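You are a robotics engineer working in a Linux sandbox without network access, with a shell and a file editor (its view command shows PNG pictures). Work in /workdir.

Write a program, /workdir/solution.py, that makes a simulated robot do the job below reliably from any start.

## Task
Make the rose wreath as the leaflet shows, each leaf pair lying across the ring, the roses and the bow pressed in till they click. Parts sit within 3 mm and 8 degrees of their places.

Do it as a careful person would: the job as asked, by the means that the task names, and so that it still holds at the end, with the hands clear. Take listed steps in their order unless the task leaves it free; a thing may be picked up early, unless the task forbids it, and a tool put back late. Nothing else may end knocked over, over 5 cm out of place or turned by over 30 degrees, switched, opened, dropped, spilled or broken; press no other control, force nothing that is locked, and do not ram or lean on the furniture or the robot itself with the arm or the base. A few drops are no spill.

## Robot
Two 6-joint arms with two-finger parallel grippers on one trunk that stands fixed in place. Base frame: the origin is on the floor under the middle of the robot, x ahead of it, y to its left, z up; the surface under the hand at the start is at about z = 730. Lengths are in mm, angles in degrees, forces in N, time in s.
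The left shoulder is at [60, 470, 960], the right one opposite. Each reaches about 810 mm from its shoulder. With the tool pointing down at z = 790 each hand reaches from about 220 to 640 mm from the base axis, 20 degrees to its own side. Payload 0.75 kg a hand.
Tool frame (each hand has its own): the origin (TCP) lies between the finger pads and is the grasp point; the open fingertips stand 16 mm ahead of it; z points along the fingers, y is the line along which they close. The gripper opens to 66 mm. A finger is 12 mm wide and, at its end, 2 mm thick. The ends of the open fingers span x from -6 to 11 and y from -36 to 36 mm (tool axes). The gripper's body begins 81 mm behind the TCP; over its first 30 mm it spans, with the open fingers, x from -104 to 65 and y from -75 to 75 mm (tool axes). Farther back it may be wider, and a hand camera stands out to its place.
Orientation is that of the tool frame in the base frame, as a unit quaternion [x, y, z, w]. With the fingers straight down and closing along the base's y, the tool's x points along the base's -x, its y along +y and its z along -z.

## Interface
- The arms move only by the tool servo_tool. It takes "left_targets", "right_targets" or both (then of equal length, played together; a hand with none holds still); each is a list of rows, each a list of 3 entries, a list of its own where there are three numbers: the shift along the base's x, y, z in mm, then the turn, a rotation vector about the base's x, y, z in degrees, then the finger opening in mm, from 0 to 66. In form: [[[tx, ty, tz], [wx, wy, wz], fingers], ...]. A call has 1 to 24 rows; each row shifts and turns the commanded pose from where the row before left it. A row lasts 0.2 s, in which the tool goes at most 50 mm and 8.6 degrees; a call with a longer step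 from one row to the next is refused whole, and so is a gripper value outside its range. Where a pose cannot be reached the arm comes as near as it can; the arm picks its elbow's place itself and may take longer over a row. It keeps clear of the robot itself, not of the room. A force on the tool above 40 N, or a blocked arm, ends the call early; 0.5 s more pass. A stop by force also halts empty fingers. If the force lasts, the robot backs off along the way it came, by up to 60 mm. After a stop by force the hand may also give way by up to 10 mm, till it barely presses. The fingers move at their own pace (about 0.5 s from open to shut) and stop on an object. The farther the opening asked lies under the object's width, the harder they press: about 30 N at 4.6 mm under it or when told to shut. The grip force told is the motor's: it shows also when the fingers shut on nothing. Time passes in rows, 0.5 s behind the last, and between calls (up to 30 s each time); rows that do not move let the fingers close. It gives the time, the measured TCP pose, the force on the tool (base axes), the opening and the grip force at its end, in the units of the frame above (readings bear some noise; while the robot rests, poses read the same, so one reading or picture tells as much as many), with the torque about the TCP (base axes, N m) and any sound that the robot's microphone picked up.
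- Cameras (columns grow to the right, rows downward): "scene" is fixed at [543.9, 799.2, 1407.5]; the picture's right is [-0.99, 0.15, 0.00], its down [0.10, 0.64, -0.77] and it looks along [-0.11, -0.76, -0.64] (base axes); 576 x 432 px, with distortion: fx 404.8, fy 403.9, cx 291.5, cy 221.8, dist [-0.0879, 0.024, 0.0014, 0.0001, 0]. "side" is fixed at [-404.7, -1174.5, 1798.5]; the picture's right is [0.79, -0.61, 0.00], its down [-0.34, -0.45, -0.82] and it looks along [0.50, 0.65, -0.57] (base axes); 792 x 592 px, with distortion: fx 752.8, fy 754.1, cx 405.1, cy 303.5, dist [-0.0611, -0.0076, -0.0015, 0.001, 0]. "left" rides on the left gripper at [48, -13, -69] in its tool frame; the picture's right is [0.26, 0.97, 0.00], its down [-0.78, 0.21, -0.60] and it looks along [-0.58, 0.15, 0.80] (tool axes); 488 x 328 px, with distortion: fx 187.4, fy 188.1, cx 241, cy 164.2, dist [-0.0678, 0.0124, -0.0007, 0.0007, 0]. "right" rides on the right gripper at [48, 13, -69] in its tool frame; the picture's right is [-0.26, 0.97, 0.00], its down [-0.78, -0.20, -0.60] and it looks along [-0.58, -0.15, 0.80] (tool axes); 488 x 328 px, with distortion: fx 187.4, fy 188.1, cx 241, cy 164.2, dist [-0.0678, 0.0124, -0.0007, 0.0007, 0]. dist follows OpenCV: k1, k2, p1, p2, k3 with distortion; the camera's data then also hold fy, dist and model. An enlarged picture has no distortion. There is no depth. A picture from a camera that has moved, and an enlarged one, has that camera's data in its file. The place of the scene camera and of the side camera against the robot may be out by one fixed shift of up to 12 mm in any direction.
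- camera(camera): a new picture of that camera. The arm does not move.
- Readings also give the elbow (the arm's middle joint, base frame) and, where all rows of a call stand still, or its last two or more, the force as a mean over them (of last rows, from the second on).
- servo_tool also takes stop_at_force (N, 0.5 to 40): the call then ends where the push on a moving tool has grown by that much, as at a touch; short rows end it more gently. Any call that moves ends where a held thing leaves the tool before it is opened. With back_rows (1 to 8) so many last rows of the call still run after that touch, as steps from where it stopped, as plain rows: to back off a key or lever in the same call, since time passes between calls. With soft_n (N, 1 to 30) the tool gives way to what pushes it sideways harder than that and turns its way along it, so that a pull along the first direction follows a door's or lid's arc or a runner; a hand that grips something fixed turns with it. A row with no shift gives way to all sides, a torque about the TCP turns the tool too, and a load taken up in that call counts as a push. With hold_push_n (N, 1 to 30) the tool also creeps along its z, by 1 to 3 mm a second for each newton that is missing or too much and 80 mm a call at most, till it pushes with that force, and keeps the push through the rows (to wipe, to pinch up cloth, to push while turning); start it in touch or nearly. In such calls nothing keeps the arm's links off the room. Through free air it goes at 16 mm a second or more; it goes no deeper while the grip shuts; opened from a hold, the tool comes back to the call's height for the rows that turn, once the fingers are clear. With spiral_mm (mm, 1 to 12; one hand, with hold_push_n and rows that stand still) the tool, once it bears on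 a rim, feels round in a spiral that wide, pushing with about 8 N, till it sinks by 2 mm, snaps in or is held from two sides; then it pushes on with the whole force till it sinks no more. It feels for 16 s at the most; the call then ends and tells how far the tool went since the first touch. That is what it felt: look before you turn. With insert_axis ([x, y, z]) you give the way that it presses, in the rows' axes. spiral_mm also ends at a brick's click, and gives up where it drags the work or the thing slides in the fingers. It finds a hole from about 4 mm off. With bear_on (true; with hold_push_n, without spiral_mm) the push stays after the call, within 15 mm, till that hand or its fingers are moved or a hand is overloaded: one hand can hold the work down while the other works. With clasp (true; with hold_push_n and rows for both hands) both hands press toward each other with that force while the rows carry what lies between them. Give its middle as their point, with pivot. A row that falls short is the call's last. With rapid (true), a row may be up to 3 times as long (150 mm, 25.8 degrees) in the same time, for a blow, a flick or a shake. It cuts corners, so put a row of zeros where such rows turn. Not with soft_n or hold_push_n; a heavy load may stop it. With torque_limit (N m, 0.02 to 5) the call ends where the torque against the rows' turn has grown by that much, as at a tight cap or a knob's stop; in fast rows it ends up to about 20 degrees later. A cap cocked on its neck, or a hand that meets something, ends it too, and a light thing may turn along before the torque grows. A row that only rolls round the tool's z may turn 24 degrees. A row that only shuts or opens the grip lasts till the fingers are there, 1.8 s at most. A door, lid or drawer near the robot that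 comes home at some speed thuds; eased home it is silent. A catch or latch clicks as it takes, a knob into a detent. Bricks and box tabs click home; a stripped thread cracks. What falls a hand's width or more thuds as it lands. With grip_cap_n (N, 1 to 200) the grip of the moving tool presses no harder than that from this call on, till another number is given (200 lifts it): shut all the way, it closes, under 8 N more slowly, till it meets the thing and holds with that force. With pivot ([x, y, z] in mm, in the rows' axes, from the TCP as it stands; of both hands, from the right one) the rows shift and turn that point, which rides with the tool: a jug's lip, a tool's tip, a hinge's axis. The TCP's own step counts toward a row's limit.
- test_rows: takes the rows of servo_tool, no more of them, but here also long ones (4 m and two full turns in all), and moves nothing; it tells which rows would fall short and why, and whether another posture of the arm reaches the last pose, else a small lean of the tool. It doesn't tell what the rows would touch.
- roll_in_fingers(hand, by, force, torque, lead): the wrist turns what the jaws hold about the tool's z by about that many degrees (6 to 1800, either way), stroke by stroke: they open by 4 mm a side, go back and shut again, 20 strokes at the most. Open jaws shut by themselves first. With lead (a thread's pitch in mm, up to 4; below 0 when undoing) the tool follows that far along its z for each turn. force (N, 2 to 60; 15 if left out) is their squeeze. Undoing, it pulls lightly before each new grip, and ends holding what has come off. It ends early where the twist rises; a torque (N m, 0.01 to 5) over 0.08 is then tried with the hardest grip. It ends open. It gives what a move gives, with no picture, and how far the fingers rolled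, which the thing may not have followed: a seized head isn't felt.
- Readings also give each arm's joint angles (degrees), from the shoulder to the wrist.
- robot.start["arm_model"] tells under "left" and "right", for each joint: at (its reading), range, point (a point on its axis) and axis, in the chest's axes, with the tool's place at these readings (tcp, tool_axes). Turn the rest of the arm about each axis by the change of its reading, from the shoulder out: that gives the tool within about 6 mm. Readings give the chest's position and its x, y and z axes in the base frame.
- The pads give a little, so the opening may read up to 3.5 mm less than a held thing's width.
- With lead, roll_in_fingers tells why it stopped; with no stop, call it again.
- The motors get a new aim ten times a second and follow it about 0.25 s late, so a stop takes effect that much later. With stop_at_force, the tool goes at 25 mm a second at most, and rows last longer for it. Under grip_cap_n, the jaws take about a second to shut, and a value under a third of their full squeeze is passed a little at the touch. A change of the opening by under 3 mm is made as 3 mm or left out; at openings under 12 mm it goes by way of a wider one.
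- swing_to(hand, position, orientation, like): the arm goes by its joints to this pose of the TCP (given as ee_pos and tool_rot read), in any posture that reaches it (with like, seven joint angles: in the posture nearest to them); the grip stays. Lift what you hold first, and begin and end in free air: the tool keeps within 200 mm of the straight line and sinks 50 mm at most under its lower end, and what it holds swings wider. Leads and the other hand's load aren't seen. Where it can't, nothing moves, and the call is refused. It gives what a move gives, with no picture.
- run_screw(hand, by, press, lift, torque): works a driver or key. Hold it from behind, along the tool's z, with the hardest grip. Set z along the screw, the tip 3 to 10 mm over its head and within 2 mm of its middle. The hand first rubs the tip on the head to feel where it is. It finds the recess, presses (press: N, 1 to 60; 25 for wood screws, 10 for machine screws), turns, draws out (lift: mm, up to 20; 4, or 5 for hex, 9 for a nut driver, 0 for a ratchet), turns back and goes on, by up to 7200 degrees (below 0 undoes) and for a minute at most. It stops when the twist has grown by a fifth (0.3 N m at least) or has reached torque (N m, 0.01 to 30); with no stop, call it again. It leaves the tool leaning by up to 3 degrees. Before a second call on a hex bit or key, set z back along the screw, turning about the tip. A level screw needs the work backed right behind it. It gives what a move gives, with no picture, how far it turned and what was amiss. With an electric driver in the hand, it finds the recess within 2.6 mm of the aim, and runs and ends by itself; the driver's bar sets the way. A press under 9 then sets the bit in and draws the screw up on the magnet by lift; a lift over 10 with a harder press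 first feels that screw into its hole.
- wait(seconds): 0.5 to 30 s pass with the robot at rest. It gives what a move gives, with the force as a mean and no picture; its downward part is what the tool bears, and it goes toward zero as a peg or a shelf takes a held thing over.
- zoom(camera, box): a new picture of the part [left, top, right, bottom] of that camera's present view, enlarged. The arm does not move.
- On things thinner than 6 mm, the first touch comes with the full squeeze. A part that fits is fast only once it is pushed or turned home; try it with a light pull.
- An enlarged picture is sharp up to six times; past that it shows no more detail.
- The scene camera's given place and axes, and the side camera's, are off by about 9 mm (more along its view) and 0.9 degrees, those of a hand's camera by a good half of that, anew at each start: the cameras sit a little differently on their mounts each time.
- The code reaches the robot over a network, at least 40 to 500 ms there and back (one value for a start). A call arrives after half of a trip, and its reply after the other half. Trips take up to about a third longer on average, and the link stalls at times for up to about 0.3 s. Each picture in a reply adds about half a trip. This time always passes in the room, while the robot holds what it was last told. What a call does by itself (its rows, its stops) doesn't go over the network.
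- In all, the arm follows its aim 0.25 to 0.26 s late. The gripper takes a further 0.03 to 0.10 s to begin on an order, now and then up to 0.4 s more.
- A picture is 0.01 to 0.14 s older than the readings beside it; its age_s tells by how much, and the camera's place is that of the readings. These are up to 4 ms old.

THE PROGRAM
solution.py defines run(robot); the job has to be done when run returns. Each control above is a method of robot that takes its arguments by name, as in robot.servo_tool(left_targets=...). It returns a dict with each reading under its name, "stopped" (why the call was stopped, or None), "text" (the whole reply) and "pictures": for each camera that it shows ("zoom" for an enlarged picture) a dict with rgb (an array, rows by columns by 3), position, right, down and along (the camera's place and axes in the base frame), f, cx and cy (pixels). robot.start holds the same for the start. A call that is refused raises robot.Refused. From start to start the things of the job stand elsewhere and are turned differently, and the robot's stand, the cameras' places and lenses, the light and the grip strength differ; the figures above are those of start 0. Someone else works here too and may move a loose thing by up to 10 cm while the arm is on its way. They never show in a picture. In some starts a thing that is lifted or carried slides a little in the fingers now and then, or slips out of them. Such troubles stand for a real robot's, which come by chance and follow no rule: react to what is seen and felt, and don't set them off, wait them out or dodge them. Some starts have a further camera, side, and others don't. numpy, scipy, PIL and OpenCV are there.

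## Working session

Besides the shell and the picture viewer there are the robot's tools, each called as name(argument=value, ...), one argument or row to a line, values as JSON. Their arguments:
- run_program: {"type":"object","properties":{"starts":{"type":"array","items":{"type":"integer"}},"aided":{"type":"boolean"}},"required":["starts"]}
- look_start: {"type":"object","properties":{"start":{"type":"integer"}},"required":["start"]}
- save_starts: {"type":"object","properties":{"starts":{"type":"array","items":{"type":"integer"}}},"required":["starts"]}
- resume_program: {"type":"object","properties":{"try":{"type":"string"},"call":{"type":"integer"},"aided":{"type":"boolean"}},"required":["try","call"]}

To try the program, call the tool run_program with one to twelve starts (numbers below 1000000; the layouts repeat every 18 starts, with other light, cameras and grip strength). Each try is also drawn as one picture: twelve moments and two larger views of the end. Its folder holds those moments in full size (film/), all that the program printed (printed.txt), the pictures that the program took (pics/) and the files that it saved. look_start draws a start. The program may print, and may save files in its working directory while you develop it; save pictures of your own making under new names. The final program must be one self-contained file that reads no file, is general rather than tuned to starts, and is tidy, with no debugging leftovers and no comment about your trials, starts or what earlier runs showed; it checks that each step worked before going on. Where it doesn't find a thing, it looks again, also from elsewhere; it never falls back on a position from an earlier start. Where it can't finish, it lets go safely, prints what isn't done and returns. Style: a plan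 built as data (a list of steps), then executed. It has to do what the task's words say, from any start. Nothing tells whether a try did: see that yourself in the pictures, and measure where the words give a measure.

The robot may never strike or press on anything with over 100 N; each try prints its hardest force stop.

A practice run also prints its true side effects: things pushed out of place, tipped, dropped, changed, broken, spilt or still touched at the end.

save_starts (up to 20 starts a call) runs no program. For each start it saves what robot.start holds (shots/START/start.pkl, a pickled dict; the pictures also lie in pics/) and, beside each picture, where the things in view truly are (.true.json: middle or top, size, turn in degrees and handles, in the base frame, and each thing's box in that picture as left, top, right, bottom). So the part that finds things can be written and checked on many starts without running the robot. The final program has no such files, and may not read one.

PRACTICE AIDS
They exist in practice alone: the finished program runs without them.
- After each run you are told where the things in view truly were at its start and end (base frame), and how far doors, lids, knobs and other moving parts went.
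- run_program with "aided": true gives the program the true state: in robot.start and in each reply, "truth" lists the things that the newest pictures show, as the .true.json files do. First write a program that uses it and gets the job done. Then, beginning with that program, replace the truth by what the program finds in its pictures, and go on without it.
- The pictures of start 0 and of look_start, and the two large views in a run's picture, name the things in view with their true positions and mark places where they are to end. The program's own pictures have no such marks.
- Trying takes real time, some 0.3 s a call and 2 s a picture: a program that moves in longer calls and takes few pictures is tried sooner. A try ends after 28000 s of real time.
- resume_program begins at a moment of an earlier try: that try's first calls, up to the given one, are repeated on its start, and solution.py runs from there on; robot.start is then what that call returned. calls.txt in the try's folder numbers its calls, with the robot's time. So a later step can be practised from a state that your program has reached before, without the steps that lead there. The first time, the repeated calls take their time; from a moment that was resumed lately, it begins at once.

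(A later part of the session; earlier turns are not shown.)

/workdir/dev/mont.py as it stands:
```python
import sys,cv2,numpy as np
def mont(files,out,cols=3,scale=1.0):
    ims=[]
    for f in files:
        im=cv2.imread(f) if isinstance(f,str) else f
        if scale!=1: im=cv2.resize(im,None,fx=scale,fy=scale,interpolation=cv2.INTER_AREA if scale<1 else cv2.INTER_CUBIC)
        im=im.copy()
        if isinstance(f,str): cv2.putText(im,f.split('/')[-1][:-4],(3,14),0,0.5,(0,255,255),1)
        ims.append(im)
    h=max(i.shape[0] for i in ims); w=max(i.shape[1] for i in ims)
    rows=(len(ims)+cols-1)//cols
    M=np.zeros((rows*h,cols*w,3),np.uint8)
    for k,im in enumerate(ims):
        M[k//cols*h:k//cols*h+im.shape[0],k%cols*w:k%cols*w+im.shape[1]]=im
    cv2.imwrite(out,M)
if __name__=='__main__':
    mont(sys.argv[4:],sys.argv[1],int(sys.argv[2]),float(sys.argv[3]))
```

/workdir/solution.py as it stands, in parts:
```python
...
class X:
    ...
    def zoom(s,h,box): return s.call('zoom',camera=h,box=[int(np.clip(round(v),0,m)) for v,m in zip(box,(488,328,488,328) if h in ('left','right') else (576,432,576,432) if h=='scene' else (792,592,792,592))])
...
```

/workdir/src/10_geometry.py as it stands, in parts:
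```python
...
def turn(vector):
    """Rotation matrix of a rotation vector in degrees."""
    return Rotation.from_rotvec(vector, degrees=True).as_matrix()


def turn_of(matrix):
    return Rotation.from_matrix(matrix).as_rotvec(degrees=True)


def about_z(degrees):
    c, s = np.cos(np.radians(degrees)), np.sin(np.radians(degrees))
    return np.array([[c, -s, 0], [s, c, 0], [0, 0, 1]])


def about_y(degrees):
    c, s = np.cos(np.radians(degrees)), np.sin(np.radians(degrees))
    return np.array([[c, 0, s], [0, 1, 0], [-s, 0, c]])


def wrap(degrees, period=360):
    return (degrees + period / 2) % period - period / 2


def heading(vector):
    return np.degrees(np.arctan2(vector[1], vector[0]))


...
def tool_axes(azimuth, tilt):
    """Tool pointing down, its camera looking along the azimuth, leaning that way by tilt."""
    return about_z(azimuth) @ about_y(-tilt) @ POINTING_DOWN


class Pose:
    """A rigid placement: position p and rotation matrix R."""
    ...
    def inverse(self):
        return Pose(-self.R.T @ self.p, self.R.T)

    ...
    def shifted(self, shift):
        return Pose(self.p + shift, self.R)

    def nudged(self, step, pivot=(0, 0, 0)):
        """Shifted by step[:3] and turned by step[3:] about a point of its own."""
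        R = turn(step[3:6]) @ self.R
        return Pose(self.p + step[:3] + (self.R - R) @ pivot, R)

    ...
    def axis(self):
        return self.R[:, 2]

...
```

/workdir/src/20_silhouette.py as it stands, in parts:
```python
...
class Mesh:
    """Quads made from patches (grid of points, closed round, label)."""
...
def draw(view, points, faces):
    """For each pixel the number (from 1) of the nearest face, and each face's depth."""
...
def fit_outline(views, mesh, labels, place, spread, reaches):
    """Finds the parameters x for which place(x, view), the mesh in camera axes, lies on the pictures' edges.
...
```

```bash
cd /workdir/src && cat > 30_arm.py <<'EOF'
# ---------------------------------------------------------------- the arms and their cameras

UPPER_ARM, FOREARM, HAND = 305.94, 300.0, 199.8
JOINT_RANGE = np.array([[-150, 150], [-60, 79], [14, 150], [-165, 165], [6, 121], [-168, 168]])
JOINT_PLAY = np.array([0.45, 1.5, 0.6, 0.3, 0.35, 0.3])
MOUNTS = {"left": Pose([47.8, -12.7, -69.3], turn([-31.13, -24.0, 72.39])),
          "right": Pose([47.8, 12.7, -69.3], turn([-25.68, -33.37, 100.79]))}
PICTURE = (488, 328)
WIDE_OPEN = 66.0
# Along a finger: z, then the section's extent in x and its extent outward from the gap.
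FINGER_SECTIONS = np.array([[16, -2.4, 7.3, 0, 1.8], [-19, -15.7, 14, 3.7, 17.7], [-25, -18, 16, 4.3, 20],
                            [-32, -20.6, 26, 5, 22], [-38, -23, 30, 5.7, 23], [-58, -26, 27, 6.5, 23]])


def finger_section(z):
    return [np.interp(-z, -FINGER_SECTIONS[:, 0], FINGER_SECTIONS[:, i]) for i in range(1, 5)]


def finger_mesh(opening):
    patches = []
    for side in (1, -1):
        for heights, label in ((np.linspace(16, -19, 12), FINGER), (np.linspace(-19, -58, 10), KNUCKLE)):
            x0, x1, inner, outer = finger_section(heights)
            grid = np.stack([np.c_[x, side * (opening / 2 + y), heights]
                             for x, y in ((x0, inner), (x1, inner), (x1, outer), (x0, outer))], 1)
            patches.append((np.concatenate([np.tile(grid[0].mean(0), (1, 4, 1)), grid]), True, label))
    return Mesh(*patches)


class View:
    """An undistorted picture of a hand camera, with the joint readings at which it was taken."""

    def __init__(self, arm, picture):
        self.arm, self.joints, self.opening = arm, arm.joints, arm.opening
        self.rgb, self.f, self.centre = picture["rgb"], picture["f"], np.array([picture["cx"], picture["cy"]])
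        self.scores, self.finger_mask = {}, None
        self.camera = arm.pose(self.joints) @ arm.mount

    def pixels(self, points):
        return points[..., :2] / np.maximum(points[..., 2:], 1) * self.f + self.centre

    def project(self, world):
        return self.pixels(self.camera.local(world))

    def rays(self, pixels):
        flat = (np.asarray(pixels, float) - self.centre) / self.f
        return np.concatenate([flat, np.ones(flat.shape[:-1] + (1,))], -1) @ self.camera.R.T

    def on_level(self, pixels, z):
        rays = self.rays(pixels)
        return self.camera.p + rays * (z - self.camera.p[2]) / np.minimum(rays[..., 2:], -1e-3)

    @property
    def hidden(self):
        if self.finger_mask is None:
            fingers = finger_mesh(self.opening)
            numbers, _ = draw(self, self.arm.mount.local(fingers.vertices), fingers.faces)
            self.finger_mask = cv2.dilate((numbers > 0).astype(np.uint8), np.ones((9, 9))) > 0
        return self.finger_mask

    def score(self, label):
        if label not in self.scores:
            smooth = cv2.GaussianBlur(self.rgb.astype(np.float32), (0, 0), 0.8) * self.arm.colour_gain
            self.scores[label] = colour_score(smooth, label).astype(np.float32)
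        return self.scores[label]

    def sample(self, image, world):
        """The image's values at world points (a grid or a list), and whether each is in sight."""
        local = self.camera.local(world)
        at = np.atleast_2d(self.pixels(local)).astype(np.float32)
        at = at[None] if at.ndim == 2 else at
        seen = cv2.remap((~self.hidden).astype(np.uint8), at, None, cv2.INTER_NEAREST).reshape(local.shape[:-1])
        values = cv2.remap(image, at, None, cv2.INTER_LINEAR).reshape(local.shape[:-1] + image.shape[2:])
        return values, (seen > 0) & (local[..., 2] > 10)


class Arm:
    """One arm: its calibrated kinematics, its moves and its camera.

    Joint values are those of the motors: waist, shoulder, elbow, forearm roll, wrist bend, tool roll.
    Poses are true ones, in the frame in which the ring was found.
    """

    ERROR_SPREAD = np.array([1.5, 1, 1, 3, 3, 4] + [12, 12, 6, 0.25, 0.25] + [1, 1, 1.5, 0.4, 0.4])

    def __init__(self, robot, side):
        self.robot, self.side = robot, side
        self.sign = 1 if side == "left" else -1
        self.shoulder = np.add(robot.start["chest position"], robot.start["arm_model"][side]["point"][1])
        self.mount, self.colour_gain = MOUNTS[side], np.ones(3, np.float32)
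        self.errors = np.zeros(len(self.ERROR_SPREAD))
        self.read(robot.start)
        self.command, self.last_way, self.grip = self.joints.copy(), np.zeros(6), WIDE_OPEN

    def forward(self, q):
        upper = about_z(q[0]) @ about_y(q[1])
        lower = upper @ about_y(q[2])
        R = lower @ about_z(q[3]) @ about_y(q[4]) @ about_z(q[5])
        return Pose(self.shoulder + UPPER_ARM * upper[:, 2] + FOREARM * lower[:, 2] + HAND * R[:, 2], R)

    def backward(self, pose):
        wrist = pose.p - HAND * pose.axis - self.shoulder
        cosine = (wrist @ wrist - UPPER_ARM ** 2 - FOREARM ** 2) / (2 * UPPER_ARM * FOREARM)
        elbow = np.arccos(np.clip(cosine, -1, 1))
        shoulder = (np.arctan2(np.hypot(*wrist[:2]), wrist[2])
                    - np.arctan2(FOREARM * np.sin(elbow), UPPER_ARM + FOREARM * np.cos(elbow)))
        waist, shoulder, elbow = heading(wrist), np.degrees(shoulder), np.degrees(elbow)
        M = (about_z(waist) @ about_y(shoulder + elbow)).T @ pose.R
        return np.array([waist, shoulder, elbow, heading(M[:2, 2]), np.degrees(np.arccos(np.clip(M[2, 2], -1, 1))),
                         heading([-M[2, 0], M[2, 1]])])

    def error_frames(self, errors):
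        lean = turn([*errors[9:11], 0])
        return Pose(self.shoulder - lean @ self.shoulder + errors[6:9], lean), Pose(errors[11:14], turn([*errors[14:], 0]))

    def pose(self, joints=None, errors=None):
        errors = self.errors if errors is None else errors
        base, tool = self.error_frames(errors)
        return base @ self.forward((self.joints if joints is None else joints) + errors[:6]) @ tool

    def solve(self, pose):
        base, tool = self.error_frames(self.errors)
        return self.backward(base.inverse() @ pose @ tool.inverse()) - self.errors[:6]

    def margin(self, pose):
        """Degrees that the nearest joint has to spare at this pose; below zero it is out of reach."""
        q = self.solve(pose)
        return min((q - JOINT_RANGE[:, 0]).min(), (JOINT_RANGE[:, 1] - q).min())

    def read(self, reply):
        R = Rotation.from_quat(reply[self.side + "_tool_rot"]).as_matrix()
        self.joints = self.backward(Pose(reply[self.side + "_ee_pos"], R))
        self.opening = reply[self.side + "_grip_width"]
        self.force = np.array(reply[self.side + "_ft_force"])

    def look(self, box=(0, 0) + PICTURE):
        picture = self.robot.zoom(camera=self.side, box=list(box))["pictures"]["zoom"]
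        R = Rotation.from_matrix(np.array([picture[k] for k in ("right", "down", "along")]).T).as_matrix()
        self.joints = self.backward(Pose(picture["position"], R) @ MOUNTS[self.side].inverse())
        return View(self, picture)

    def look_at(self, point, size):
        """An enlarged picture that spans size mm round the point."""
        local = (self.pose() @ self.mount).local(point)
        f, picture = self.robot.start["pictures"][self.side]["f"], np.array(PICTURE)
        depth = max(local[2], 20)
        half = np.clip(size * f / depth * np.linalg.norm(local) / depth, 56, picture[1]) * picture / picture[1] / 2
        middle = np.clip(picture / 2 + local[:2] / depth * f, half, picture - half)
        return self.look([int(round(v)) for v in (*(middle - half), *(middle + half))])

    def viewpoint(self, point, distance, azimuth, tilt, gaze=15):
        """Tool pose from which the camera sees the point ahead of the fingers, gaze degrees off the tool's axis."""
        R = tool_axes(azimuth, tilt)
        sight = np.array([-np.sin(np.radians(gaze)), 0.1 * self.sign, np.cos(np.radians(gaze))])
        return Pose(point - R @ (self.mount.p + distance * sight), R)

    def azimuth(self, point):
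        return heading(point - self.shoulder)

    def run_rows(self, rows, **options):
        reply = self.robot.servo_tool(**{self.side + "_targets": rows}, **options)
        self.read(reply)
        return reply

    def follow(self, path, **options):
        """Steps the command through a list of joint values. Gives the reason if the robot stopped early."""
        rows, before = [], self.forward(self.command)
        for q in path:
            after = self.forward(q)
            shift, spin = after.p - before.p, turn_of(after.R @ before.R.T)
            count = int(max(np.linalg.norm(shift) / 48, np.linalg.norm(spin) / 8.4)) + 1
            rows += [[list(shift / count), list(spin / count), self.grip]] * count
            before = after
        self.command = np.array(path[-1])
        for first in range(0, len(rows), 24):
            stopped = self.run_rows(rows[first:first + 24], **options)["stopped"]
            if stopped:
                self.command, self.last_way = self.joints.copy(), np.zeros(6)
                return stopped
        return None

    def move(self, pose, pace=40.0, floor=None, **options):
        """Moves by the joints at pace mm a row, taking up their play first; with floor, the TCP stays above it."""
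        goal, start = self.solve(pose), self.joints
        here, change = self.pose(), goal - start
        way = np.where(np.abs(change) > 0.08, np.sign(change), self.last_way)
        lead = self.command - start + JOINT_PLAY * (way - self.last_way) / 2
        self.last_way = way
        length = max(np.linalg.norm(pose.p - here.p), 5.5 * np.linalg.norm(turn_of(pose.R @ here.R.T)),
                     4.5 * np.abs(change).max())
        count = int(length / pace) + 1
        shares = np.r_[np.arange(1, count) / count, 1 - 0.4 / count, 1 - 0.12 / count, 1]
        path = [start + share * change for share in shares]
        if floor is not None:
            for i, q in enumerate(path[:-1]):
                passing = self.pose(q)
                raised = passing.shifted(UP * max(min(floor, here.p[2], pose.p[2]) - passing.p[2], 0))
                if self.margin(raised) > -8:
                    path[i] = self.solve(raised)
        return self.follow([q + lead for q in path], **options)

    def set_grip(self, opening, **options):
        self.grip = float(opening)
        return self.run_rows([[[0, 0, 0], [0, 0, 0], self.grip]], **options)


EOF
cat > 15_kit.py <<'EOF'
# ---------------------------------------------------------------- the kit

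FINGER, KNUCKLE, BLADE, BUD, PINK, RED, GOLD, STEM, FOAM, BRASS = range(1, 11)
TABLE_TOP, BOARD_TOP, RING_TOP = 730.0, 736.0, 752.0
HOLE_COUNT, HOLE_CIRCLE, RING_RADII, EYELET_RADIUS = 14, 100.0, (82.0, 118.0), 6.3
BOARD_COLOUR = np.array([1.0, 1.0, 1.14])


def ramp(value, low, high):
    return np.clip((value - low) / (high - low), 0, 1)


def colour_score(rgb, label):
    """How much each white-balanced pixel looks like the material, from 0 to 1."""
    r, g, b = np.moveaxis(rgb, -1, 0)
    total = r + g + b + 12
    if label == FINGER:
        return -1.2 * np.log(total)
    if label == FOAM:
        return ramp((2 * g - r - b) / total, 0.03, 0.15)
    if label == BRASS:
        return ramp((r - g) / total, -0.06, 0.08)
    if label == RED:
        return ramp((r - g) / total, 0.2, 0.4)


EOF
cat > 40_ring.py <<'EOF'
# ---------------------------------------------------------------- the ring as the frame of the job

def level_grid(centre, half, step):
    """World points of a level square round the centre, and their offsets from it."""
    ticks = np.arange(-half, half + step / 2, step)
    offsets = np.stack(np.meshgrid(ticks, ticks, indexing="ij"), -1)
    return centre + np.concatenate([offsets, np.zeros(offsets.shape[:2] + (1,))], -1), offsets


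def match_band(view, label, centre, radii, rim, search, step):
    """Where near the centre a level band of this material shows best, and its contrast with the rim round it."""
    half = step * np.ceil((radii[1] + rim) / step)
    world, offsets = level_grid(centre, half + search, step)
    values, seen = view.sample(view.score(label), world)
    radius = np.linalg.norm(level_grid(centre, half, step)[1], axis=-1)
    band = ramp(radius, radii[0] - step / 2, radii[0] + step / 2) * ramp(radius, radii[1] + step / 2, radii[1] - step / 2)
    around = (1 - band) * (radius < radii[1] + rim) * (radius > (radii[0] - rim if label == FOAM else radii[1] - 1))
    means = []
    for mask in (band.astype(np.float32), around.astype(np.float32)):
        area = cv2.matchTemplate(seen.astype(np.float32), mask, cv2.TM_CCORR)
        least = mask.sum() * (0.35 if label == FOAM else 0.9)
        means.append(np.where(area > least, cv2.matchTemplate(values * seen, mask, cv2.TM_CCORR) / (area + 1e-3), np.nan))
    contrast = np.nan_to_num(means[0] - means[1])
    i, j = np.unravel_index(np.argmax(contrast), contrast.shape)
    if min(i, j) == 0 or max(i, j) == len(contrast) - 1:
        return centre, 0.0
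    near = contrast[i - 1:i + 2, j - 1:j + 2]
    fine = [(line[0] - line[2]) / 2 / min(line[0] - 2 * line[1] + line[2], -1e-6) for line in (near[:, 1], near[1])]
    return centre + [*((np.array([i, j]) + fine - (len(contrast) - 1) / 2) * step), 0], float(contrast[i, j])


def find_eyelet(view, hole, search):
    """The pixel of the brass eyelet near this point, or None."""
    if not view.sample(view.score(BRASS), hole[None])[1][0]:
        return None
    place, contrast = match_band(view, BRASS, hole, (3.8, EYELET_RADIUS), 2.5, search, 0.4)
    (green, seen) = view.sample(view.score(FOAM), place + 9.5 * circle(12))
    return view.project(place) if contrast > 0.35 and seen.any() and green[seen].mean() > 0.6 else None


def circle(count, start=0.0):
    angles = np.radians(start + np.arange(count) * 360 / count)
    return np.c_[np.cos(angles), np.sin(angles), np.zeros(count)]


def balance_colours(view, centre):
    """Sets the camera's white balance from the board inside the ring."""
    colours, seen = view.sample(view.rgb.astype(np.float32), level_grid(centre, 40, 4)[0])
    if seen.sum() > 40:
        gain = BOARD_COLOUR / np.median(colours[seen], axis=0)
        view.arm.colour_gain = (gain / gain[1]).astype(np.float32)
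        view.scores.clear()


def loop_heading(views_and_centres):
    """Direction from the ring's middle to its red hanging loop."""
    angles = np.arange(360)
    redness = np.zeros(360)
    for view, centre in views_and_centres:
        points = centre - 6 * UP + np.arange(120, 146, 2.0)[:, None, None] * circle(360)
        values, seen = view.sample(view.score(RED), points)
        redness += np.minimum((values * seen).sum(0), 3)
    window = np.abs(wrap(angles[:, None] - angles)) <= 8
    best = np.argmax((window @ redness + 2) * (1.5 + np.cos(np.radians(angles))))
    weights = window[best] * (redness + 1e-6)
    return float(wrap(best + weights @ wrap(angles - best) / weights.sum()))


def sight_eyelets(view, holes, search):
    """Pairs of a hole and the pixel where its eyelet shows."""
    found = [(hole, find_eyelet(view, hole, search)) for hole in holes]
    return [(hole, pixel) for hole, pixel in found if pixel is not None]


def register_ring(view, ring):
    """Eyelets in a picture whose camera pose is still rough."""
    centre, contrast = match_band(view, FOAM, ring.p, RING_RADII, 14, 75, 3)
    if contrast < 0.4:
        return []
    holes = ring.place(HOLE_CIRCLE * circle(HOLE_COUNT))
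    spins = np.arange(-12.5, 13, 1.0)
    brass = []
    for spin in spins:
        around = centre + HOLE_CIRCLE * circle(HOLE_COUNT, heading(ring.R[:, 0]) + spin)
        values, seen = view.sample(view.score(BRASS), around[:, None] + 4.5 * circle(8))
        brass.append((values * seen).sum())
    around = centre + HOLE_CIRCLE * circle(HOLE_COUNT, heading(ring.R[:, 0]) + spins[np.argmax(brass)])
    found = [(hole, find_eyelet(view, guess, 10)) for hole, guess in zip(holes, around)]
    return [(hole, pixel) for hole, pixel in found if pixel is not None]


def calibrate_joints(arm, sightings):
    """Fits the arm's errors to (view, eyelets) sightings; gives the median miss in mm."""
    def misses(x):
        parts = []
        for view, eyelets in sightings:
            holes, pixels = map(np.array, zip(*eyelets))
            local = (arm.pose(view.joints, x * arm.ERROR_SPREAD) @ arm.mount).local(holes)
            parts.append(((view.pixels(local) - pixels) * local[:, 2:] / view.f).ravel())
        return np.concatenate(parts)

    x = arm.errors / arm.ERROR_SPREAD
    for scale in (None, 2.0, 0.7):
        weight = 1 / 2 if scale is None else 2 / np.sqrt(1 + (misses(x) / scale) ** 2)
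        x = least_squares(lambda y: np.r_[misses(y) * weight, y], x, max_nfev=8).x
    arm.errors = x * arm.ERROR_SPREAD
    return float(np.median(np.abs(misses(x))))


def calibrate_mount(arm, views):
    """Fits the camera's place on the gripper to the fingers' outline in pictures of one box with changing backgrounds."""
    view, fingers = views[0], finger_mesh(views[0].opening)
    view.scores[FINGER] = np.min([v.score(FINGER) for v in views], axis=0)
    mount = MOUNTS[arm.side]
    best = (-1, mount)
    for along in (0, 9, -9):
        start = mount.shifted(along * mount.axis)
        x, _, found = fit_outline([view], fingers, [FINGER], lambda x, _: start.nudged(x).local(fingers.vertices),
                                  [8, 8, 8, 0.4, 0.4, 0.4], (45, 35, 25, 16, 10, 6, 4, 3, 3))
        best = max(best, (found, start.nudged(x)), key=lambda pair: pair[0])
    arm.mount = best[1]
    return best[0]


EOF
cat > 50_setup.py <<'EOF'
RING_AREA = np.array([470.0, 0.0, RING_TOP])
CALIBRATION_VIEWS = ((230, 0, 15), (210, -55, 25), (215, 60, 5), (200, 25, 42), (260, -25, -8), (190, 85, 28),
                     (200, -85, 10), (300, 0, 35))
FINGER_BOX = (104, 30, 384, 218)


def park(arm):
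    here = arm.pose()
    if here.p[2] < 850:
        arm.move(here.shifted((870 - here.p[2]) * UP))
    arm.move(Pose([260, 400 * arm.sign, 980], tool_axes(-20 * arm.sign, 0)), floor=870)


def locate_ring(arms):
    glimpses = []
    for arm in arms:
        for ahead, tilt in ((0, 15), (70, 15), (-60, 10)):
            arm.move(arm.viewpoint(RING_AREA + [ahead, 0, 0], 400, 0, tilt), floor=900)
            view = arm.look()
            centre, contrast = match_band(view, FOAM, RING_AREA, RING_RADII, 14, 240, 4)
            if contrast > 0.4:
                balance_colours(view, centre)
                glimpses.append((arm.look_at(centre, 340), centre))
                break
        park(arm)
    yaw = loop_heading(glimpses)
    print('ring', [c.round(1) for v, c in glimpses], yaw, [a.colour_gain for a in arms])
    return Pose(np.mean([centre for _, centre in glimpses], axis=0), about_z(yaw if abs(yaw) > 10 else 0))


def calibrate(arm, ring):
    views, finger_views = [], []
    for distance, swing, tilt in CALIBRATION_VIEWS:
        for nearer in (0, 40, 80, 120):
            azimuth = arm.azimuth(ring.p)
            pose = arm.viewpoint(ring.p - nearer * circle(1, azimuth)[0], distance, azimuth + swing, tilt)
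            pose = pose.shifted(max(865 - pose.p[2], 0) * UP)
            if arm.margin(pose) > 4 and ring.local(pose.p)[0] < 60:
                arm.move(pose, floor=880)
                finger_views.append(arm.look(FINGER_BOX))
                views.append(arm.look_at(ring.p, 250))
                break
    park(arm)
    finger_views.append(arm.look(FINGER_BOX))
    found = calibrate_mount(arm, finger_views)
    holes = ring.place(HOLE_CIRCLE * circle(HOLE_COUNT))
    for search in (None, 5):
        sightings = []
        for view in views:
            view.camera, view.finger_mask = arm.pose(view.joints) @ arm.mount, None
            eyelets = register_ring(view, ring) if search is None else sight_eyelets(view, holes, search)
            if len(eyelets) >= 3:
                sightings.append((view, eyelets))
        miss = calibrate_joints(arm, sightings)
        print(arm.side, 'fingers %.2f' % found, [len(e) for v, e in sightings], 'miss %.2f' % miss)
    print(arm.errors.round(1), (arm.mount.p - MOUNTS[arm.side].p).round(1))
    return sightings


EOF
cd .. && cat > dev/x1.py <<'EOF'
import pickle
def run(robot):
    arms=[Arm(robot,'right'),Arm(robot,'left')]
    for a in arms[::-1]: park(a)
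    ring=locate_ring(arms)
    for a in arms: calibrate(a,ring)
    keep=[]
    def add(v): keep.append(dict(rgb=v.rgb,f=v.f,centre=v.centre,cam=(v.camera.p,v.camera.R),side=v.arm.side,gain=v.arm.colour_gain,hidden=v.hidden))
    for a in arms:
        for x,y,t in ((-120,230,0),(0,230,10),(80,230,20),(-120,400,0),(0,400,10),(80,400,20),(100,120,40)):
            pt=ring.place([x,y*a.sign,0]); P=a.viewpoint(pt,250,a.azimuth(pt) if y<200 else 0,t)
            if a.margin(P)<0: print('skip',x,y); continue
            a.move(P,floor=880); add(a.look()); add(a.look_at(pt,200))
        park(a)
    pickle.dump(dict(views=keep,ring=(ring.p,ring.R),cal={a.side:(a.errors,a.mount.p,a.mount.R,a.colour_gain) for a in arms},truth=robot.start.get('truth')),open('out.pkl','wb'))
EOF
cat src/*.py dev/x1.py > solution.py
```

```text
(no output)
```

run_program(
  starts=[0,4,13],
  aided=true,
)

```text
start 0: the program ran to its end; ended at 121 s after 105 calls; force stops 0; side effects: none; picture: runs/010_start0/film.png
truly, at the start (base frame, mm): leaf pair middle [381.0, -189.0, 745.0], turned 33.0 degrees; leaf pair middle [593.0, -223.0, 752.0], turned 122.0 degrees; leaf pair middle [473.0, -225.0, 755.0], turned -90.0 degrees; leaf pair middle [535.0, -225.0, 755.0], turned -90.0 degrees; leaf pair middle [378.0, -376.0, 752.0], turned 96.0 degrees; leaf pair middle [496.0, -418.0, 746.0], turned -13.0 degrees; leaf pair middle [548.0, -360.0, 752.0], turned 12.0 degrees; ribbon bow middle [541.0, 198.0, 747.0], turned 152.0 degrees; pink rose middle [364.0, 355.0, 759.0], turned -90.0 degrees; red rose middle [578.0, 372.0, 756.0], turned -16.0 degrees; pink rose middle [499.0, 444.0, 750.0], turned -116.0 degrees; pink rose middle [364.0, 275.0, 759.0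], turned -90.0 degrees; red rose middle [401.0, 448.0, 750.0], turned 36.0 degrees; pink rose middle [578.0, 276.0, 756.0], turned 130.0 degrees; wreath ring middle [483.0, 0.0, 744.0], turned -90.0 degrees; wreath project board middle [464.0, 0.0, 741.0], turned -90.0 degrees
truly, at the end (base frame, mm): leaf pair middle [381.0, -189.0, 745.0], turned 33.0 degrees; leaf pair middle [593.0, -223.0, 752.0], turned 122.0 degrees; leaf pair middle [473.0, -225.0, 755.0], turned -90.0 degrees; leaf pair middle [535.0, -225.0, 755.0], turned -90.0 degrees; leaf pair middle [378.0, -376.0, 752.0], turned 96.0 degrees; leaf pair middle [496.0, -418.0, 746.0], turned -13.0 degrees; leaf pair middle [548.0, -360.0, 752.0], turned 12.0 degrees; ribbon bow middle [541.0, 198.0, 747.0], turned 152.0 degrees; pink rose middle [364.0, 355.0, 759.0], turned -90.0 degrees; red rose middle [578.0, 372.0, 756.0], turned -16.0 degrees; pink rose middle [499.0, 444.0, 750.0], turned -116.0 degrees; pink rose middle [364.0, 275.0, 759.0], turned -90.0 degrees; red rose middle [401.0, 448.0, 750.0], turned 36.0 degrees; pink rose middle [578.0, 276.0, 756.0], turned 130.0 degrees
ring [array([468.7,   9.6, 752. ]), array([449. ,  10.3, 752. ])] 1.4027786639161661 [array([0.9855126, 1.       , 1.0356798], dtype=float32), array([1.0435516 , 1.        , 0.99280894], dtype=float32)]
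right fingers 0.93 [11, 3, 7, 3, 11, 4, 5] miss 0.09
right fingers 0.93 [11, 5, 8, 4, 11, 4, 4, 9] miss 0.11
[-1.1 -0.2  0.6  2.4  1.   1.  -3.8  9.3 -0.5  0.1 -0.1  0.7  0.4  0.1
  0.3  0.1] [-9.4  0.4  4.8]
left fingers 0.90 [7, 7, 8, 5, 12, 3, 8, 6] miss 0.16
left fingers 0.90 [7, 8, 8, 5, 12, 5, 7, 9] miss 0.14
[ -1.1   0.3   0.3   3.8  -2.    2.2 -15.8   6.7  -1.9   0.2  -0.4   1.
   0.1   0.1   0.3  -0. ] [ 3.2 -3.2 -5.4]
skip 100 120

start 4: the program ran to its end; ended at 107 s after 92 calls; force stops 0; side effects: none; picture: runs/010_start4/film.png
truly, at the start (base frame, mm): leaf pair middle [399.0, -125.0, 755.0], turned -90.0 degrees; leaf pair middle [360.0, -225.0, 752.0], turned -94.0 degrees; leaf pair middle [472.0, -100.0, 752.0], turned -48.0 degrees; leaf pair middle [630.0, -160.0, 752.0], turned -148.0 degrees; leaf pair middle [415.0, -271.0, 752.0], turned -95.0 degrees; leaf pair middle [461.0, -240.0, 755.0], turned -90.0 degrees; leaf pair middle [571.0, -283.0, 752.0], turned -154.0 degrees; ribbon bow middle [501.0, 298.0, 747.0], turned 106.0 degrees; pink rose middle [394.0, 415.0, 756.0], turned 38.0 degrees; red rose middle [499.0, 454.0, 759.0], turned -90.0 degrees; pink rose middle [640.0, 520.0, 750.0], turned 82.0 degrees; pink rose middle [496.0, 547.0, 750.0], turned -73.0 degrees; red rose middle [499.0, 374.0, 759.0], turned -90.0 degrees; pink rose middle [416.0, 536.0, 750.0], turned -44.0 degrees; wreath ring middle [533.0, 100.0, 744.0], turned -90.0 degrees; wreath project board middle [514.0, 100.0, 741.0], turned -90.0 degrees
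truly, at the end (base frame, mm): leaf pair middle [399.0, -125.0, 755.0], turned -90.0 degrees; leaf pair middle [360.0, -225.0, 752.0], turned -94.0 degrees; leaf pair middle [472.0, -100.0, 752.0], turned -48.0 degrees; leaf pair middle [630.0, -160.0, 752.0], turned -148.0 degrees; leaf pair middle [415.0, -271.0, 752.0], turned -95.0 degrees; leaf pair middle [461.0, -240.0, 755.0], turned -90.0 degrees; leaf pair middle [571.0, -283.0, 752.0], turned -154.0 degrees; ribbon bow middle [501.0, 298.0, 747.0], turned 106.0 degrees; pink rose middle [394.0, 415.0, 756.0], turned 38.0 degrees; red rose middle [499.0, 454.0, 759.0], turned -90.0 degrees; pink rose middle [640.0, 520.0, 750.0], turned 82.0 degrees; pink rose middle [496.0, 547.0, 750.0], turned -73.0 degrees; red rose middle [499.0, 374.0, 759.0], turned -90.0 degrees; pink rose middle [416.0, 536.0, 750.0], turned -44.0 degrees
ring [array([519.8, 111.3, 752. ]), array([531.4,  97.5, 752. ])] -0.8414576531294813 [array([0.8853332, 1.       , 1.1607636], dtype=float32), array([0.870916 , 1.       , 1.1710081], dtype=float32)]
right fingers 0.94 [5, 7, 4, 8] miss 0.08
right fingers 0.94 [5, 7, 4, 8] miss 0.09
[ 0.2 -0.2  0.3 -0.6  1.2 -1.8 10.4  4.8 -0.8 -0.  -0.   0.5  0.  -0.4
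  0.  -0.2] [ 0.4 -0.4  5.1]
left fingers 0.94 [4, 4, 6, 3] miss 0.16
left fingers 0.94 [4, 4, 4, 5, 7] miss 0.19
[ 0.6 -0.3  0.1 -2.7  1.2  0.7 10.7  9.8 -0.9 -0.   0.2  0.4 -0.2  0.4
 -0.1  0.1] [-0.3 -5.7 -4.5]
skip 100 120

start 13: the program ran to its end; ended at 167 s after 108 calls; force stops 0; side effects: none; picture: runs/010_start13/film.png
truly, at the start (base frame, mm): leaf pair middle [295.0, -274.0, 746.0], turned -89.0 degrees; leaf pair middle [429.0, -198.0, 748.0], turned 119.0 degrees; leaf pair middle [473.0, -225.0, 755.0], turned -90.0 degrees; leaf pair middle [573.0, -220.0, 745.0], turned 67.0 degrees; leaf pair middle [349.0, -340.0, 755.0], turned -90.0 degrees; leaf pair middle [411.0, -340.0, 755.0], turned -90.0 degrees; leaf pair middle [516.0, -388.0, 752.0], turned 29.0 degrees; ribbon bow middle [343.0, 174.0, 753.0], turned -173.0 degrees; pink rose middle [585.0, 420.0, 750.0], turned 133.0 degrees; red rose middle [510.0, 438.0, 750.0], turned 41.0 degrees; pink rose middle [423.0, 415.0, 750.0], turned 178.0 degrees; pink rose middle [345.0, 309.0, 756.0], turned -12.0 degrees; red rose middle [563.0, 307.0, 756.0], turned -154.0 degrees; pink rose middle [347.0, 415.0, 750.0], turned -86.0 degrees; wreath ring middle [483.0, 0.0, 744.0], turned -90.0 degrees; wreath project board middle [464.0, 0.0, 741.0], turned -90.0 degrees
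truly, at the end (base frame, mm): leaf pair middle [295.0, -274.0, 746.0], turned -89.0 degrees; leaf pair middle [429.0, -198.0, 748.0], turned 119.0 degrees; leaf pair middle [473.0, -225.0, 755.0], turned -90.0 degrees; leaf pair middle [573.0, -220.0, 745.0], turned 67.0 degrees; leaf pair middle [349.0, -340.0, 755.0], turned -90.0 degrees; leaf pair middle [411.0, -340.0, 755.0], turned -90.0 degrees; leaf pair middle [516.0, -388.0, 752.0], turned 29.0 degrees; ribbon bow middle [343.0, 174.0, 753.0], turned -173.0 degrees; pink rose middle [585.0, 420.0, 750.0], turned 133.0 degrees; red rose middle [510.0, 438.0, 750.0], turned 41.0 degrees; pink rose middle [423.0, 415.0, 750.0], turned 178.0 degrees; pink rose middle [345.0, 309.0, 756.0], turned -12.0 degrees; red rose middle [563.0, 307.0, 756.0], turned -154.0 degrees; pink rose middle [347.0, 415.0, 750.0], turned -86.0 degrees
ring [array([474.2,   0.8, 752. ]), array([451.9,  11.4, 752. ])] -5.424363321358442 [array([0.95113873, 1.        , 1.0629355 ], dtype=float32), array([0.9776656, 1.       , 1.0703802], dtype=float32)]
right fingers 0.93 [5, 5, 7, 5, 9, 3, 7] miss 0.09
right fingers 0.93 [6, 5, 8, 6, 9, 4, 3, 7] miss 0.10
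[-0.6 -0.2 -0.1  1.1  1.2 -5.3 -4.9  7.  -1.3  0.1  0.2  1.  -0.1 -0.7
 -0.1 -0.2] [ 1.4  0.1 -3. ]
left fingers 0.92 [4, 3, 3, 7, 4, 7] miss 0.08
left fingers 0.92 [4, 3, 4, 4, 7, 3, 4, 8] miss 0.09
[-0.7 -0.1 -0.6  1.3 -0.5 -4.8 -8.3  8.2 -3.8 -0.   0.2  1.3 -0.3 -0.6
  0.3 -0. ] [-13.9  -8.8   7. ]
```

```bash
cd /workdir && cat > dev/lib.py <<'EOF'
import glob,sys,pickle
sys.path.insert(0,'/workdir/dev')
from mont import mont
for f in sorted(glob.glob('/workdir/src/*.py')): exec(compile(open(f).read(),f,'exec'))
np.set_printoptions(suppress=True,linewidth=200,precision=2)
class FakeArm:
    pass
def mkview(d):
    v=View.__new__(View); v.arm=FakeArm(); v.arm.colour_gain=d['gain']; v.arm.side=d['side']; v.rgb=d['rgb']; v.f=d['f']; v.centre=d['centre']; v.camera=Pose(*d['cam']); v.scores={}; v.finger_mask=d['hidden']; v.opening=d.get('opening',66)
    return v
EOF
cat > dev/t.py <<'EOF'
exec(open('/workdir/dev/lib.py').read())
ims=[]
for s in (0,4,13):
    o=pickle.load(open(f'/workdir/runs/010_start{s}/out.pkl','rb')); ring=Pose(*o['ring']); V=[mkview(d) for d in o['views']]
    xs=np.arange(220,-260,-1.); ys=np.arange(560,-560,-1.)
    G=ring.place(np.stack([*np.meshgrid(xs,ys,indexing='ij'),np.zeros((len(xs),len(ys)))],-1))
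    acc=np.zeros(G.shape); W=np.zeros(G.shape[:2])+1e-9
    for v in V:
        val,seen=v.sample(v.rgb.astype(np.float32)*v.arm.colour_gain,G); d=G-v.camera.p; w=seen*(d[...,2]/np.linalg.norm(d,axis=-1))**12*v.f
        acc+=val*w[...,None]; W+=w
    im=np.clip(acc/W[...,None],0,255).astype(np.uint8)[...,::-1].copy()
    ims.append(im)
    # holder holes
    for sg,rows,xx in ((-1,(225,340),(-115,-53,9,71)),(1,(274.5,354.5),(-100,-15,70)),(1,(200,),(-114,))):
        for y in rows:
            for x in xx:
                c=ring.place([x-5.5,sg*y,0]); got=[]
                for v in V:
                    if v.f<200: continue
                    v.scores['h']=np.clip(1-v.rgb.mean(2)/110,0,1).astype(np.float32)
                    p,con=match_band(v,'h',c,(-1,3.2),4,9,.4)
                    if con>.3: got.append(ring.local(p)[:2].round(1))
                if got: print(s,x,sg*y,*got)
mont(ims,'/workdir/tmp/m.png',1,1)
EOF
python dev/t.py
```

```text
0 -115 -225 [-119.7 -225. ]
0 -53 -225 [ -58.  -224.9] [ -57.8 -225.5]
0 -115 -340 [-119.6 -339.8] [-120.2 -341.1]
0 -53 -340 [ -58.  -339.2] [ -57.7 -340.3] [ -58.6 -340.9] [ -58.1 -341.3]
0 9 -340 [   3.9 -340.2] [   4.4 -340.5] [   3.  -340.8] [   3.6 -341.2] [   4.7 -342.4]
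0 -15 274.5 [-21.1 274.7] [-20.8 275.2] [-20.5 275.4] [-21.1 275.7]
0 70 274.5 [ 63.7 275.1] [ 64.2 275.3] [ 63.  276.1]
0 -15 354.5 [-20.9 355.1] [-22.1 355.4] [-21.1 355.4]
0 70 354.5 [ 64.1 355.3] [ 63.3 355.2] [ 63.2 355.6]
4 -53 -225 [ -58.1 -225.6] [ -57.5 -225.3]
4 9 -225 [   4.3 -225.3] [   4.2 -225.2]
4 71 -225 [  66.2 -225.2] [  66.5 -225.4]
4 -115 -340 [-120.1 -340.2] [-119.7 -340.8]
4 9 -340 [   4.2 -340.2] [   4.1 -340.3] [   3.8 -340.9] [   4.  -340.6] [   5.1 -340.8]
4 -100 274.5 [-104.1  276.2] [-103.9  276.5]
4 70 274.5 [ 66.3 275.5] [ 66.5 275.5] [ 66.6 275.3]
4 -100 354.5 [-104.   356.4] [-103.8  356.6]
4 70 354.5 [ 66.6 356. ] [ 67.2 356. ] [ 66.8 355.6]
13 -115 -225 [-120.4 -224.7]
13 -53 -225 [ -58.4 -224.8] [ -58.5 -225.1]
13 71 -225 [  65.5 -225.2] [  65.7 -225.4] [  66. -226.]
13 9 -340 [   3.4 -340.3] [   3.6 -340.7] [   2.5 -339.8] [   2.8 -340.2] [   4.6 -341.2]
13 -100 274.5 [-104.   275.4] [-102.5  275.4]
13 -15 274.5 [-19.  275.2] [-18.7 275.1] [-18.7 274.8] [-17.7 275. ]
13 70 274.5 [ 66.4 274.7] [ 67.6 274.3]
13 -100 354.5 [-104.   355.6] [-102.5  355.5]
13 -15 354.5 [-19.1 355.4] [-18.7 355.2] [-17.6 355.2] [-17.7 355.1]
13 70 354.5 [ 66.4 354.9] [ 67.3 354.9] [ 67.7 354.6]
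```

View /workdir/tmp/m.png

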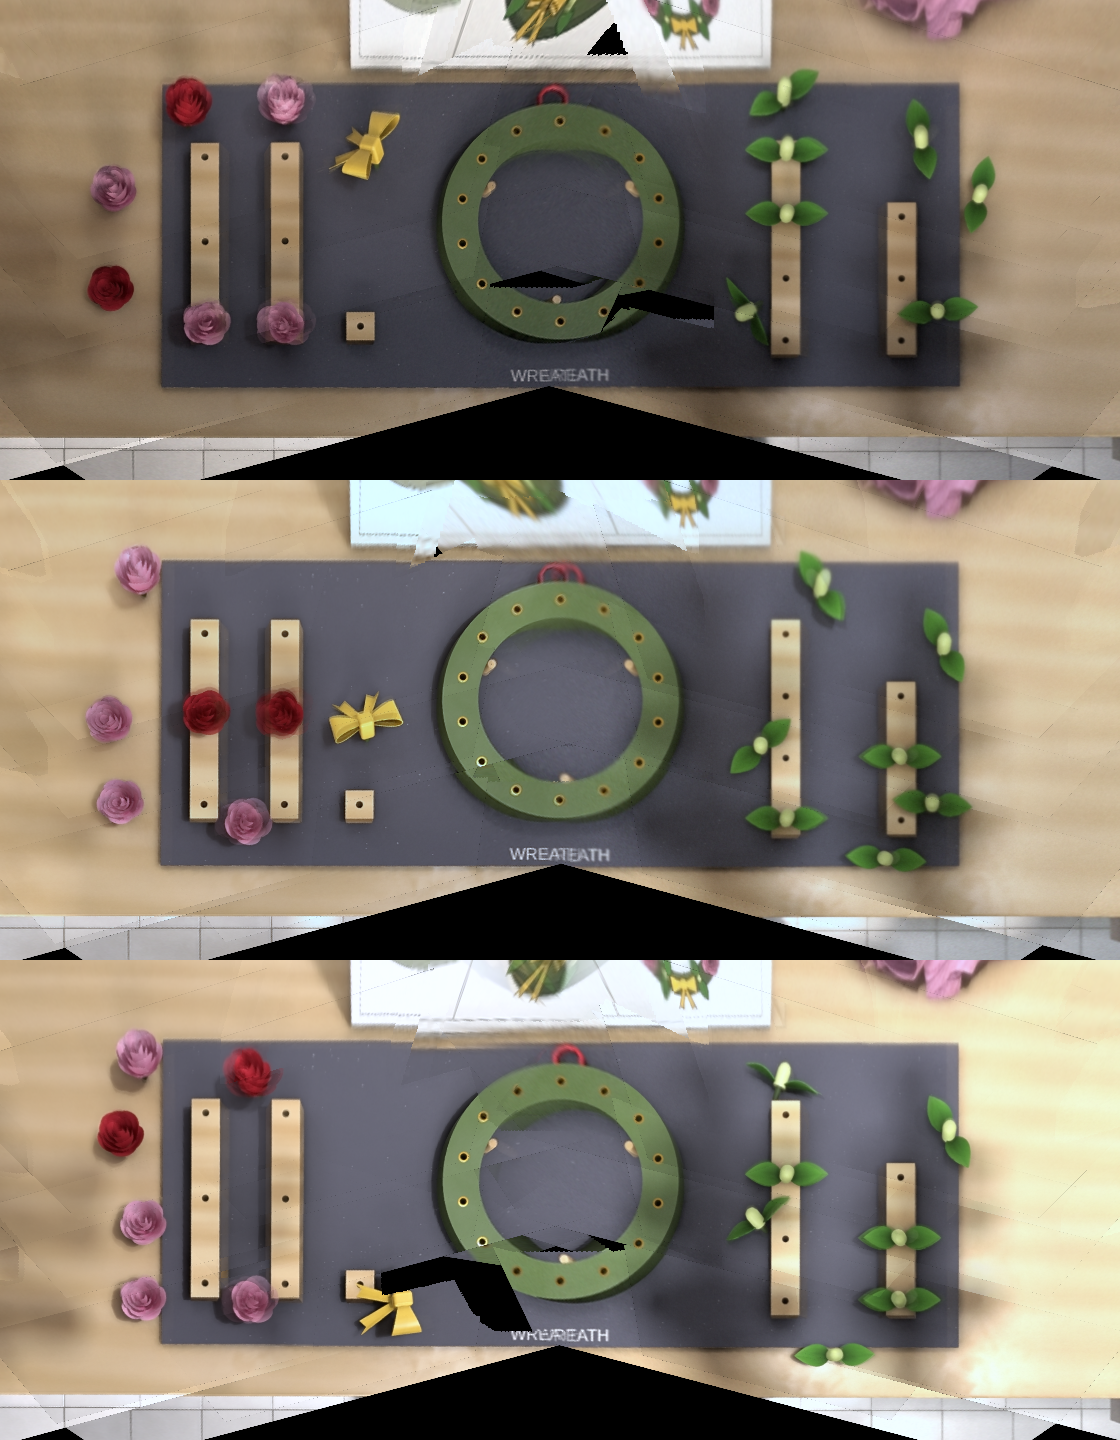

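```bash
cd /workdir && python - <<'EOF'
import re
s=open('src/15_kit.py').read()
i=s.index('def colour_score')
s=s[:i]+'''def colour_score(rgb, label):
    """How much each white-balanced pixel looks like the material, from 0 to 1."""
    r, g, b = np.moveaxis(rgb, -1, 0)
    total = r + g + b + 12
    redness, yellowness = (r - g) / total, (g - b) / total
    greenness = yellowness - redness
    if label == FINGER:
        return -1.2 * np.log(total)
    if label == FOAM:
        return ramp(greenness, 0.03, 0.15)
    if label == BRASS:
        return ramp(redness, -0.06, 0.08)
    if label == RED:
        return ramp(redness, 0.17, 0.42) * ramp(yellowness, 0.12, 0.05)
    if label == PINK:
        return ramp(redness, 0.02, 0.08) * ramp(yellowness, 0.03, -0.02) * ramp(redness, 0.42, 0.32)
    if label == GOLD:
        return ramp(yellowness - 0.35 * redness, 0.11, 0.19) * ramp(redness, -0.03, 0.01)
    if label == BLADE:
        return ramp(greenness, 0.24, 0.4) * ramp(redness, -0.06, -0.12)
    if label == STEM:
        return ramp(greenness, 0.05, 0.2) * ramp(total, 330, 220)
    return ramp(greenness, 0.05, 0.12) * ramp(redness, -0.15, -0.08) * ramp(redness, 0.04, 0.01) * ramp(total, 130, 330)


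'''
open('src/15_kit.py','w').write(s)
EOF
cat > dev/t.py <<'EOF'
exec(open('/workdir/dev/lib.py').read())
ims=[]
cols={BLADE:(0,200,0),BUD:(255,255,0),PINK:(255,0,255),RED:(0,0,255),GOLD:(0,200,255)}
for s,idx in ((0,(3,9,15,23)),(4,(3,9,15,21)),(13,(5,11,15,21))):
    o=pickle.load(open(f'/workdir/runs/010_start{s}/out.pkl','rb')); V=[mkview(d) for d in o['views']]
    for i in idx:
        v=V[i]; ims.append(v.rgb[...,::-1].copy())
    for i in idx:
        v=V[i]; im=sum(v.score(k)[...,None]*c for k,c in cols.items())+v.hidden[...,None]*40; ims.append(np.clip(im,0,255).astype(np.uint8))
mont(ims,'/workdir/tmp/m.png',4,.7)
EOF
python dev/t.py
```

```text
(no output)
```

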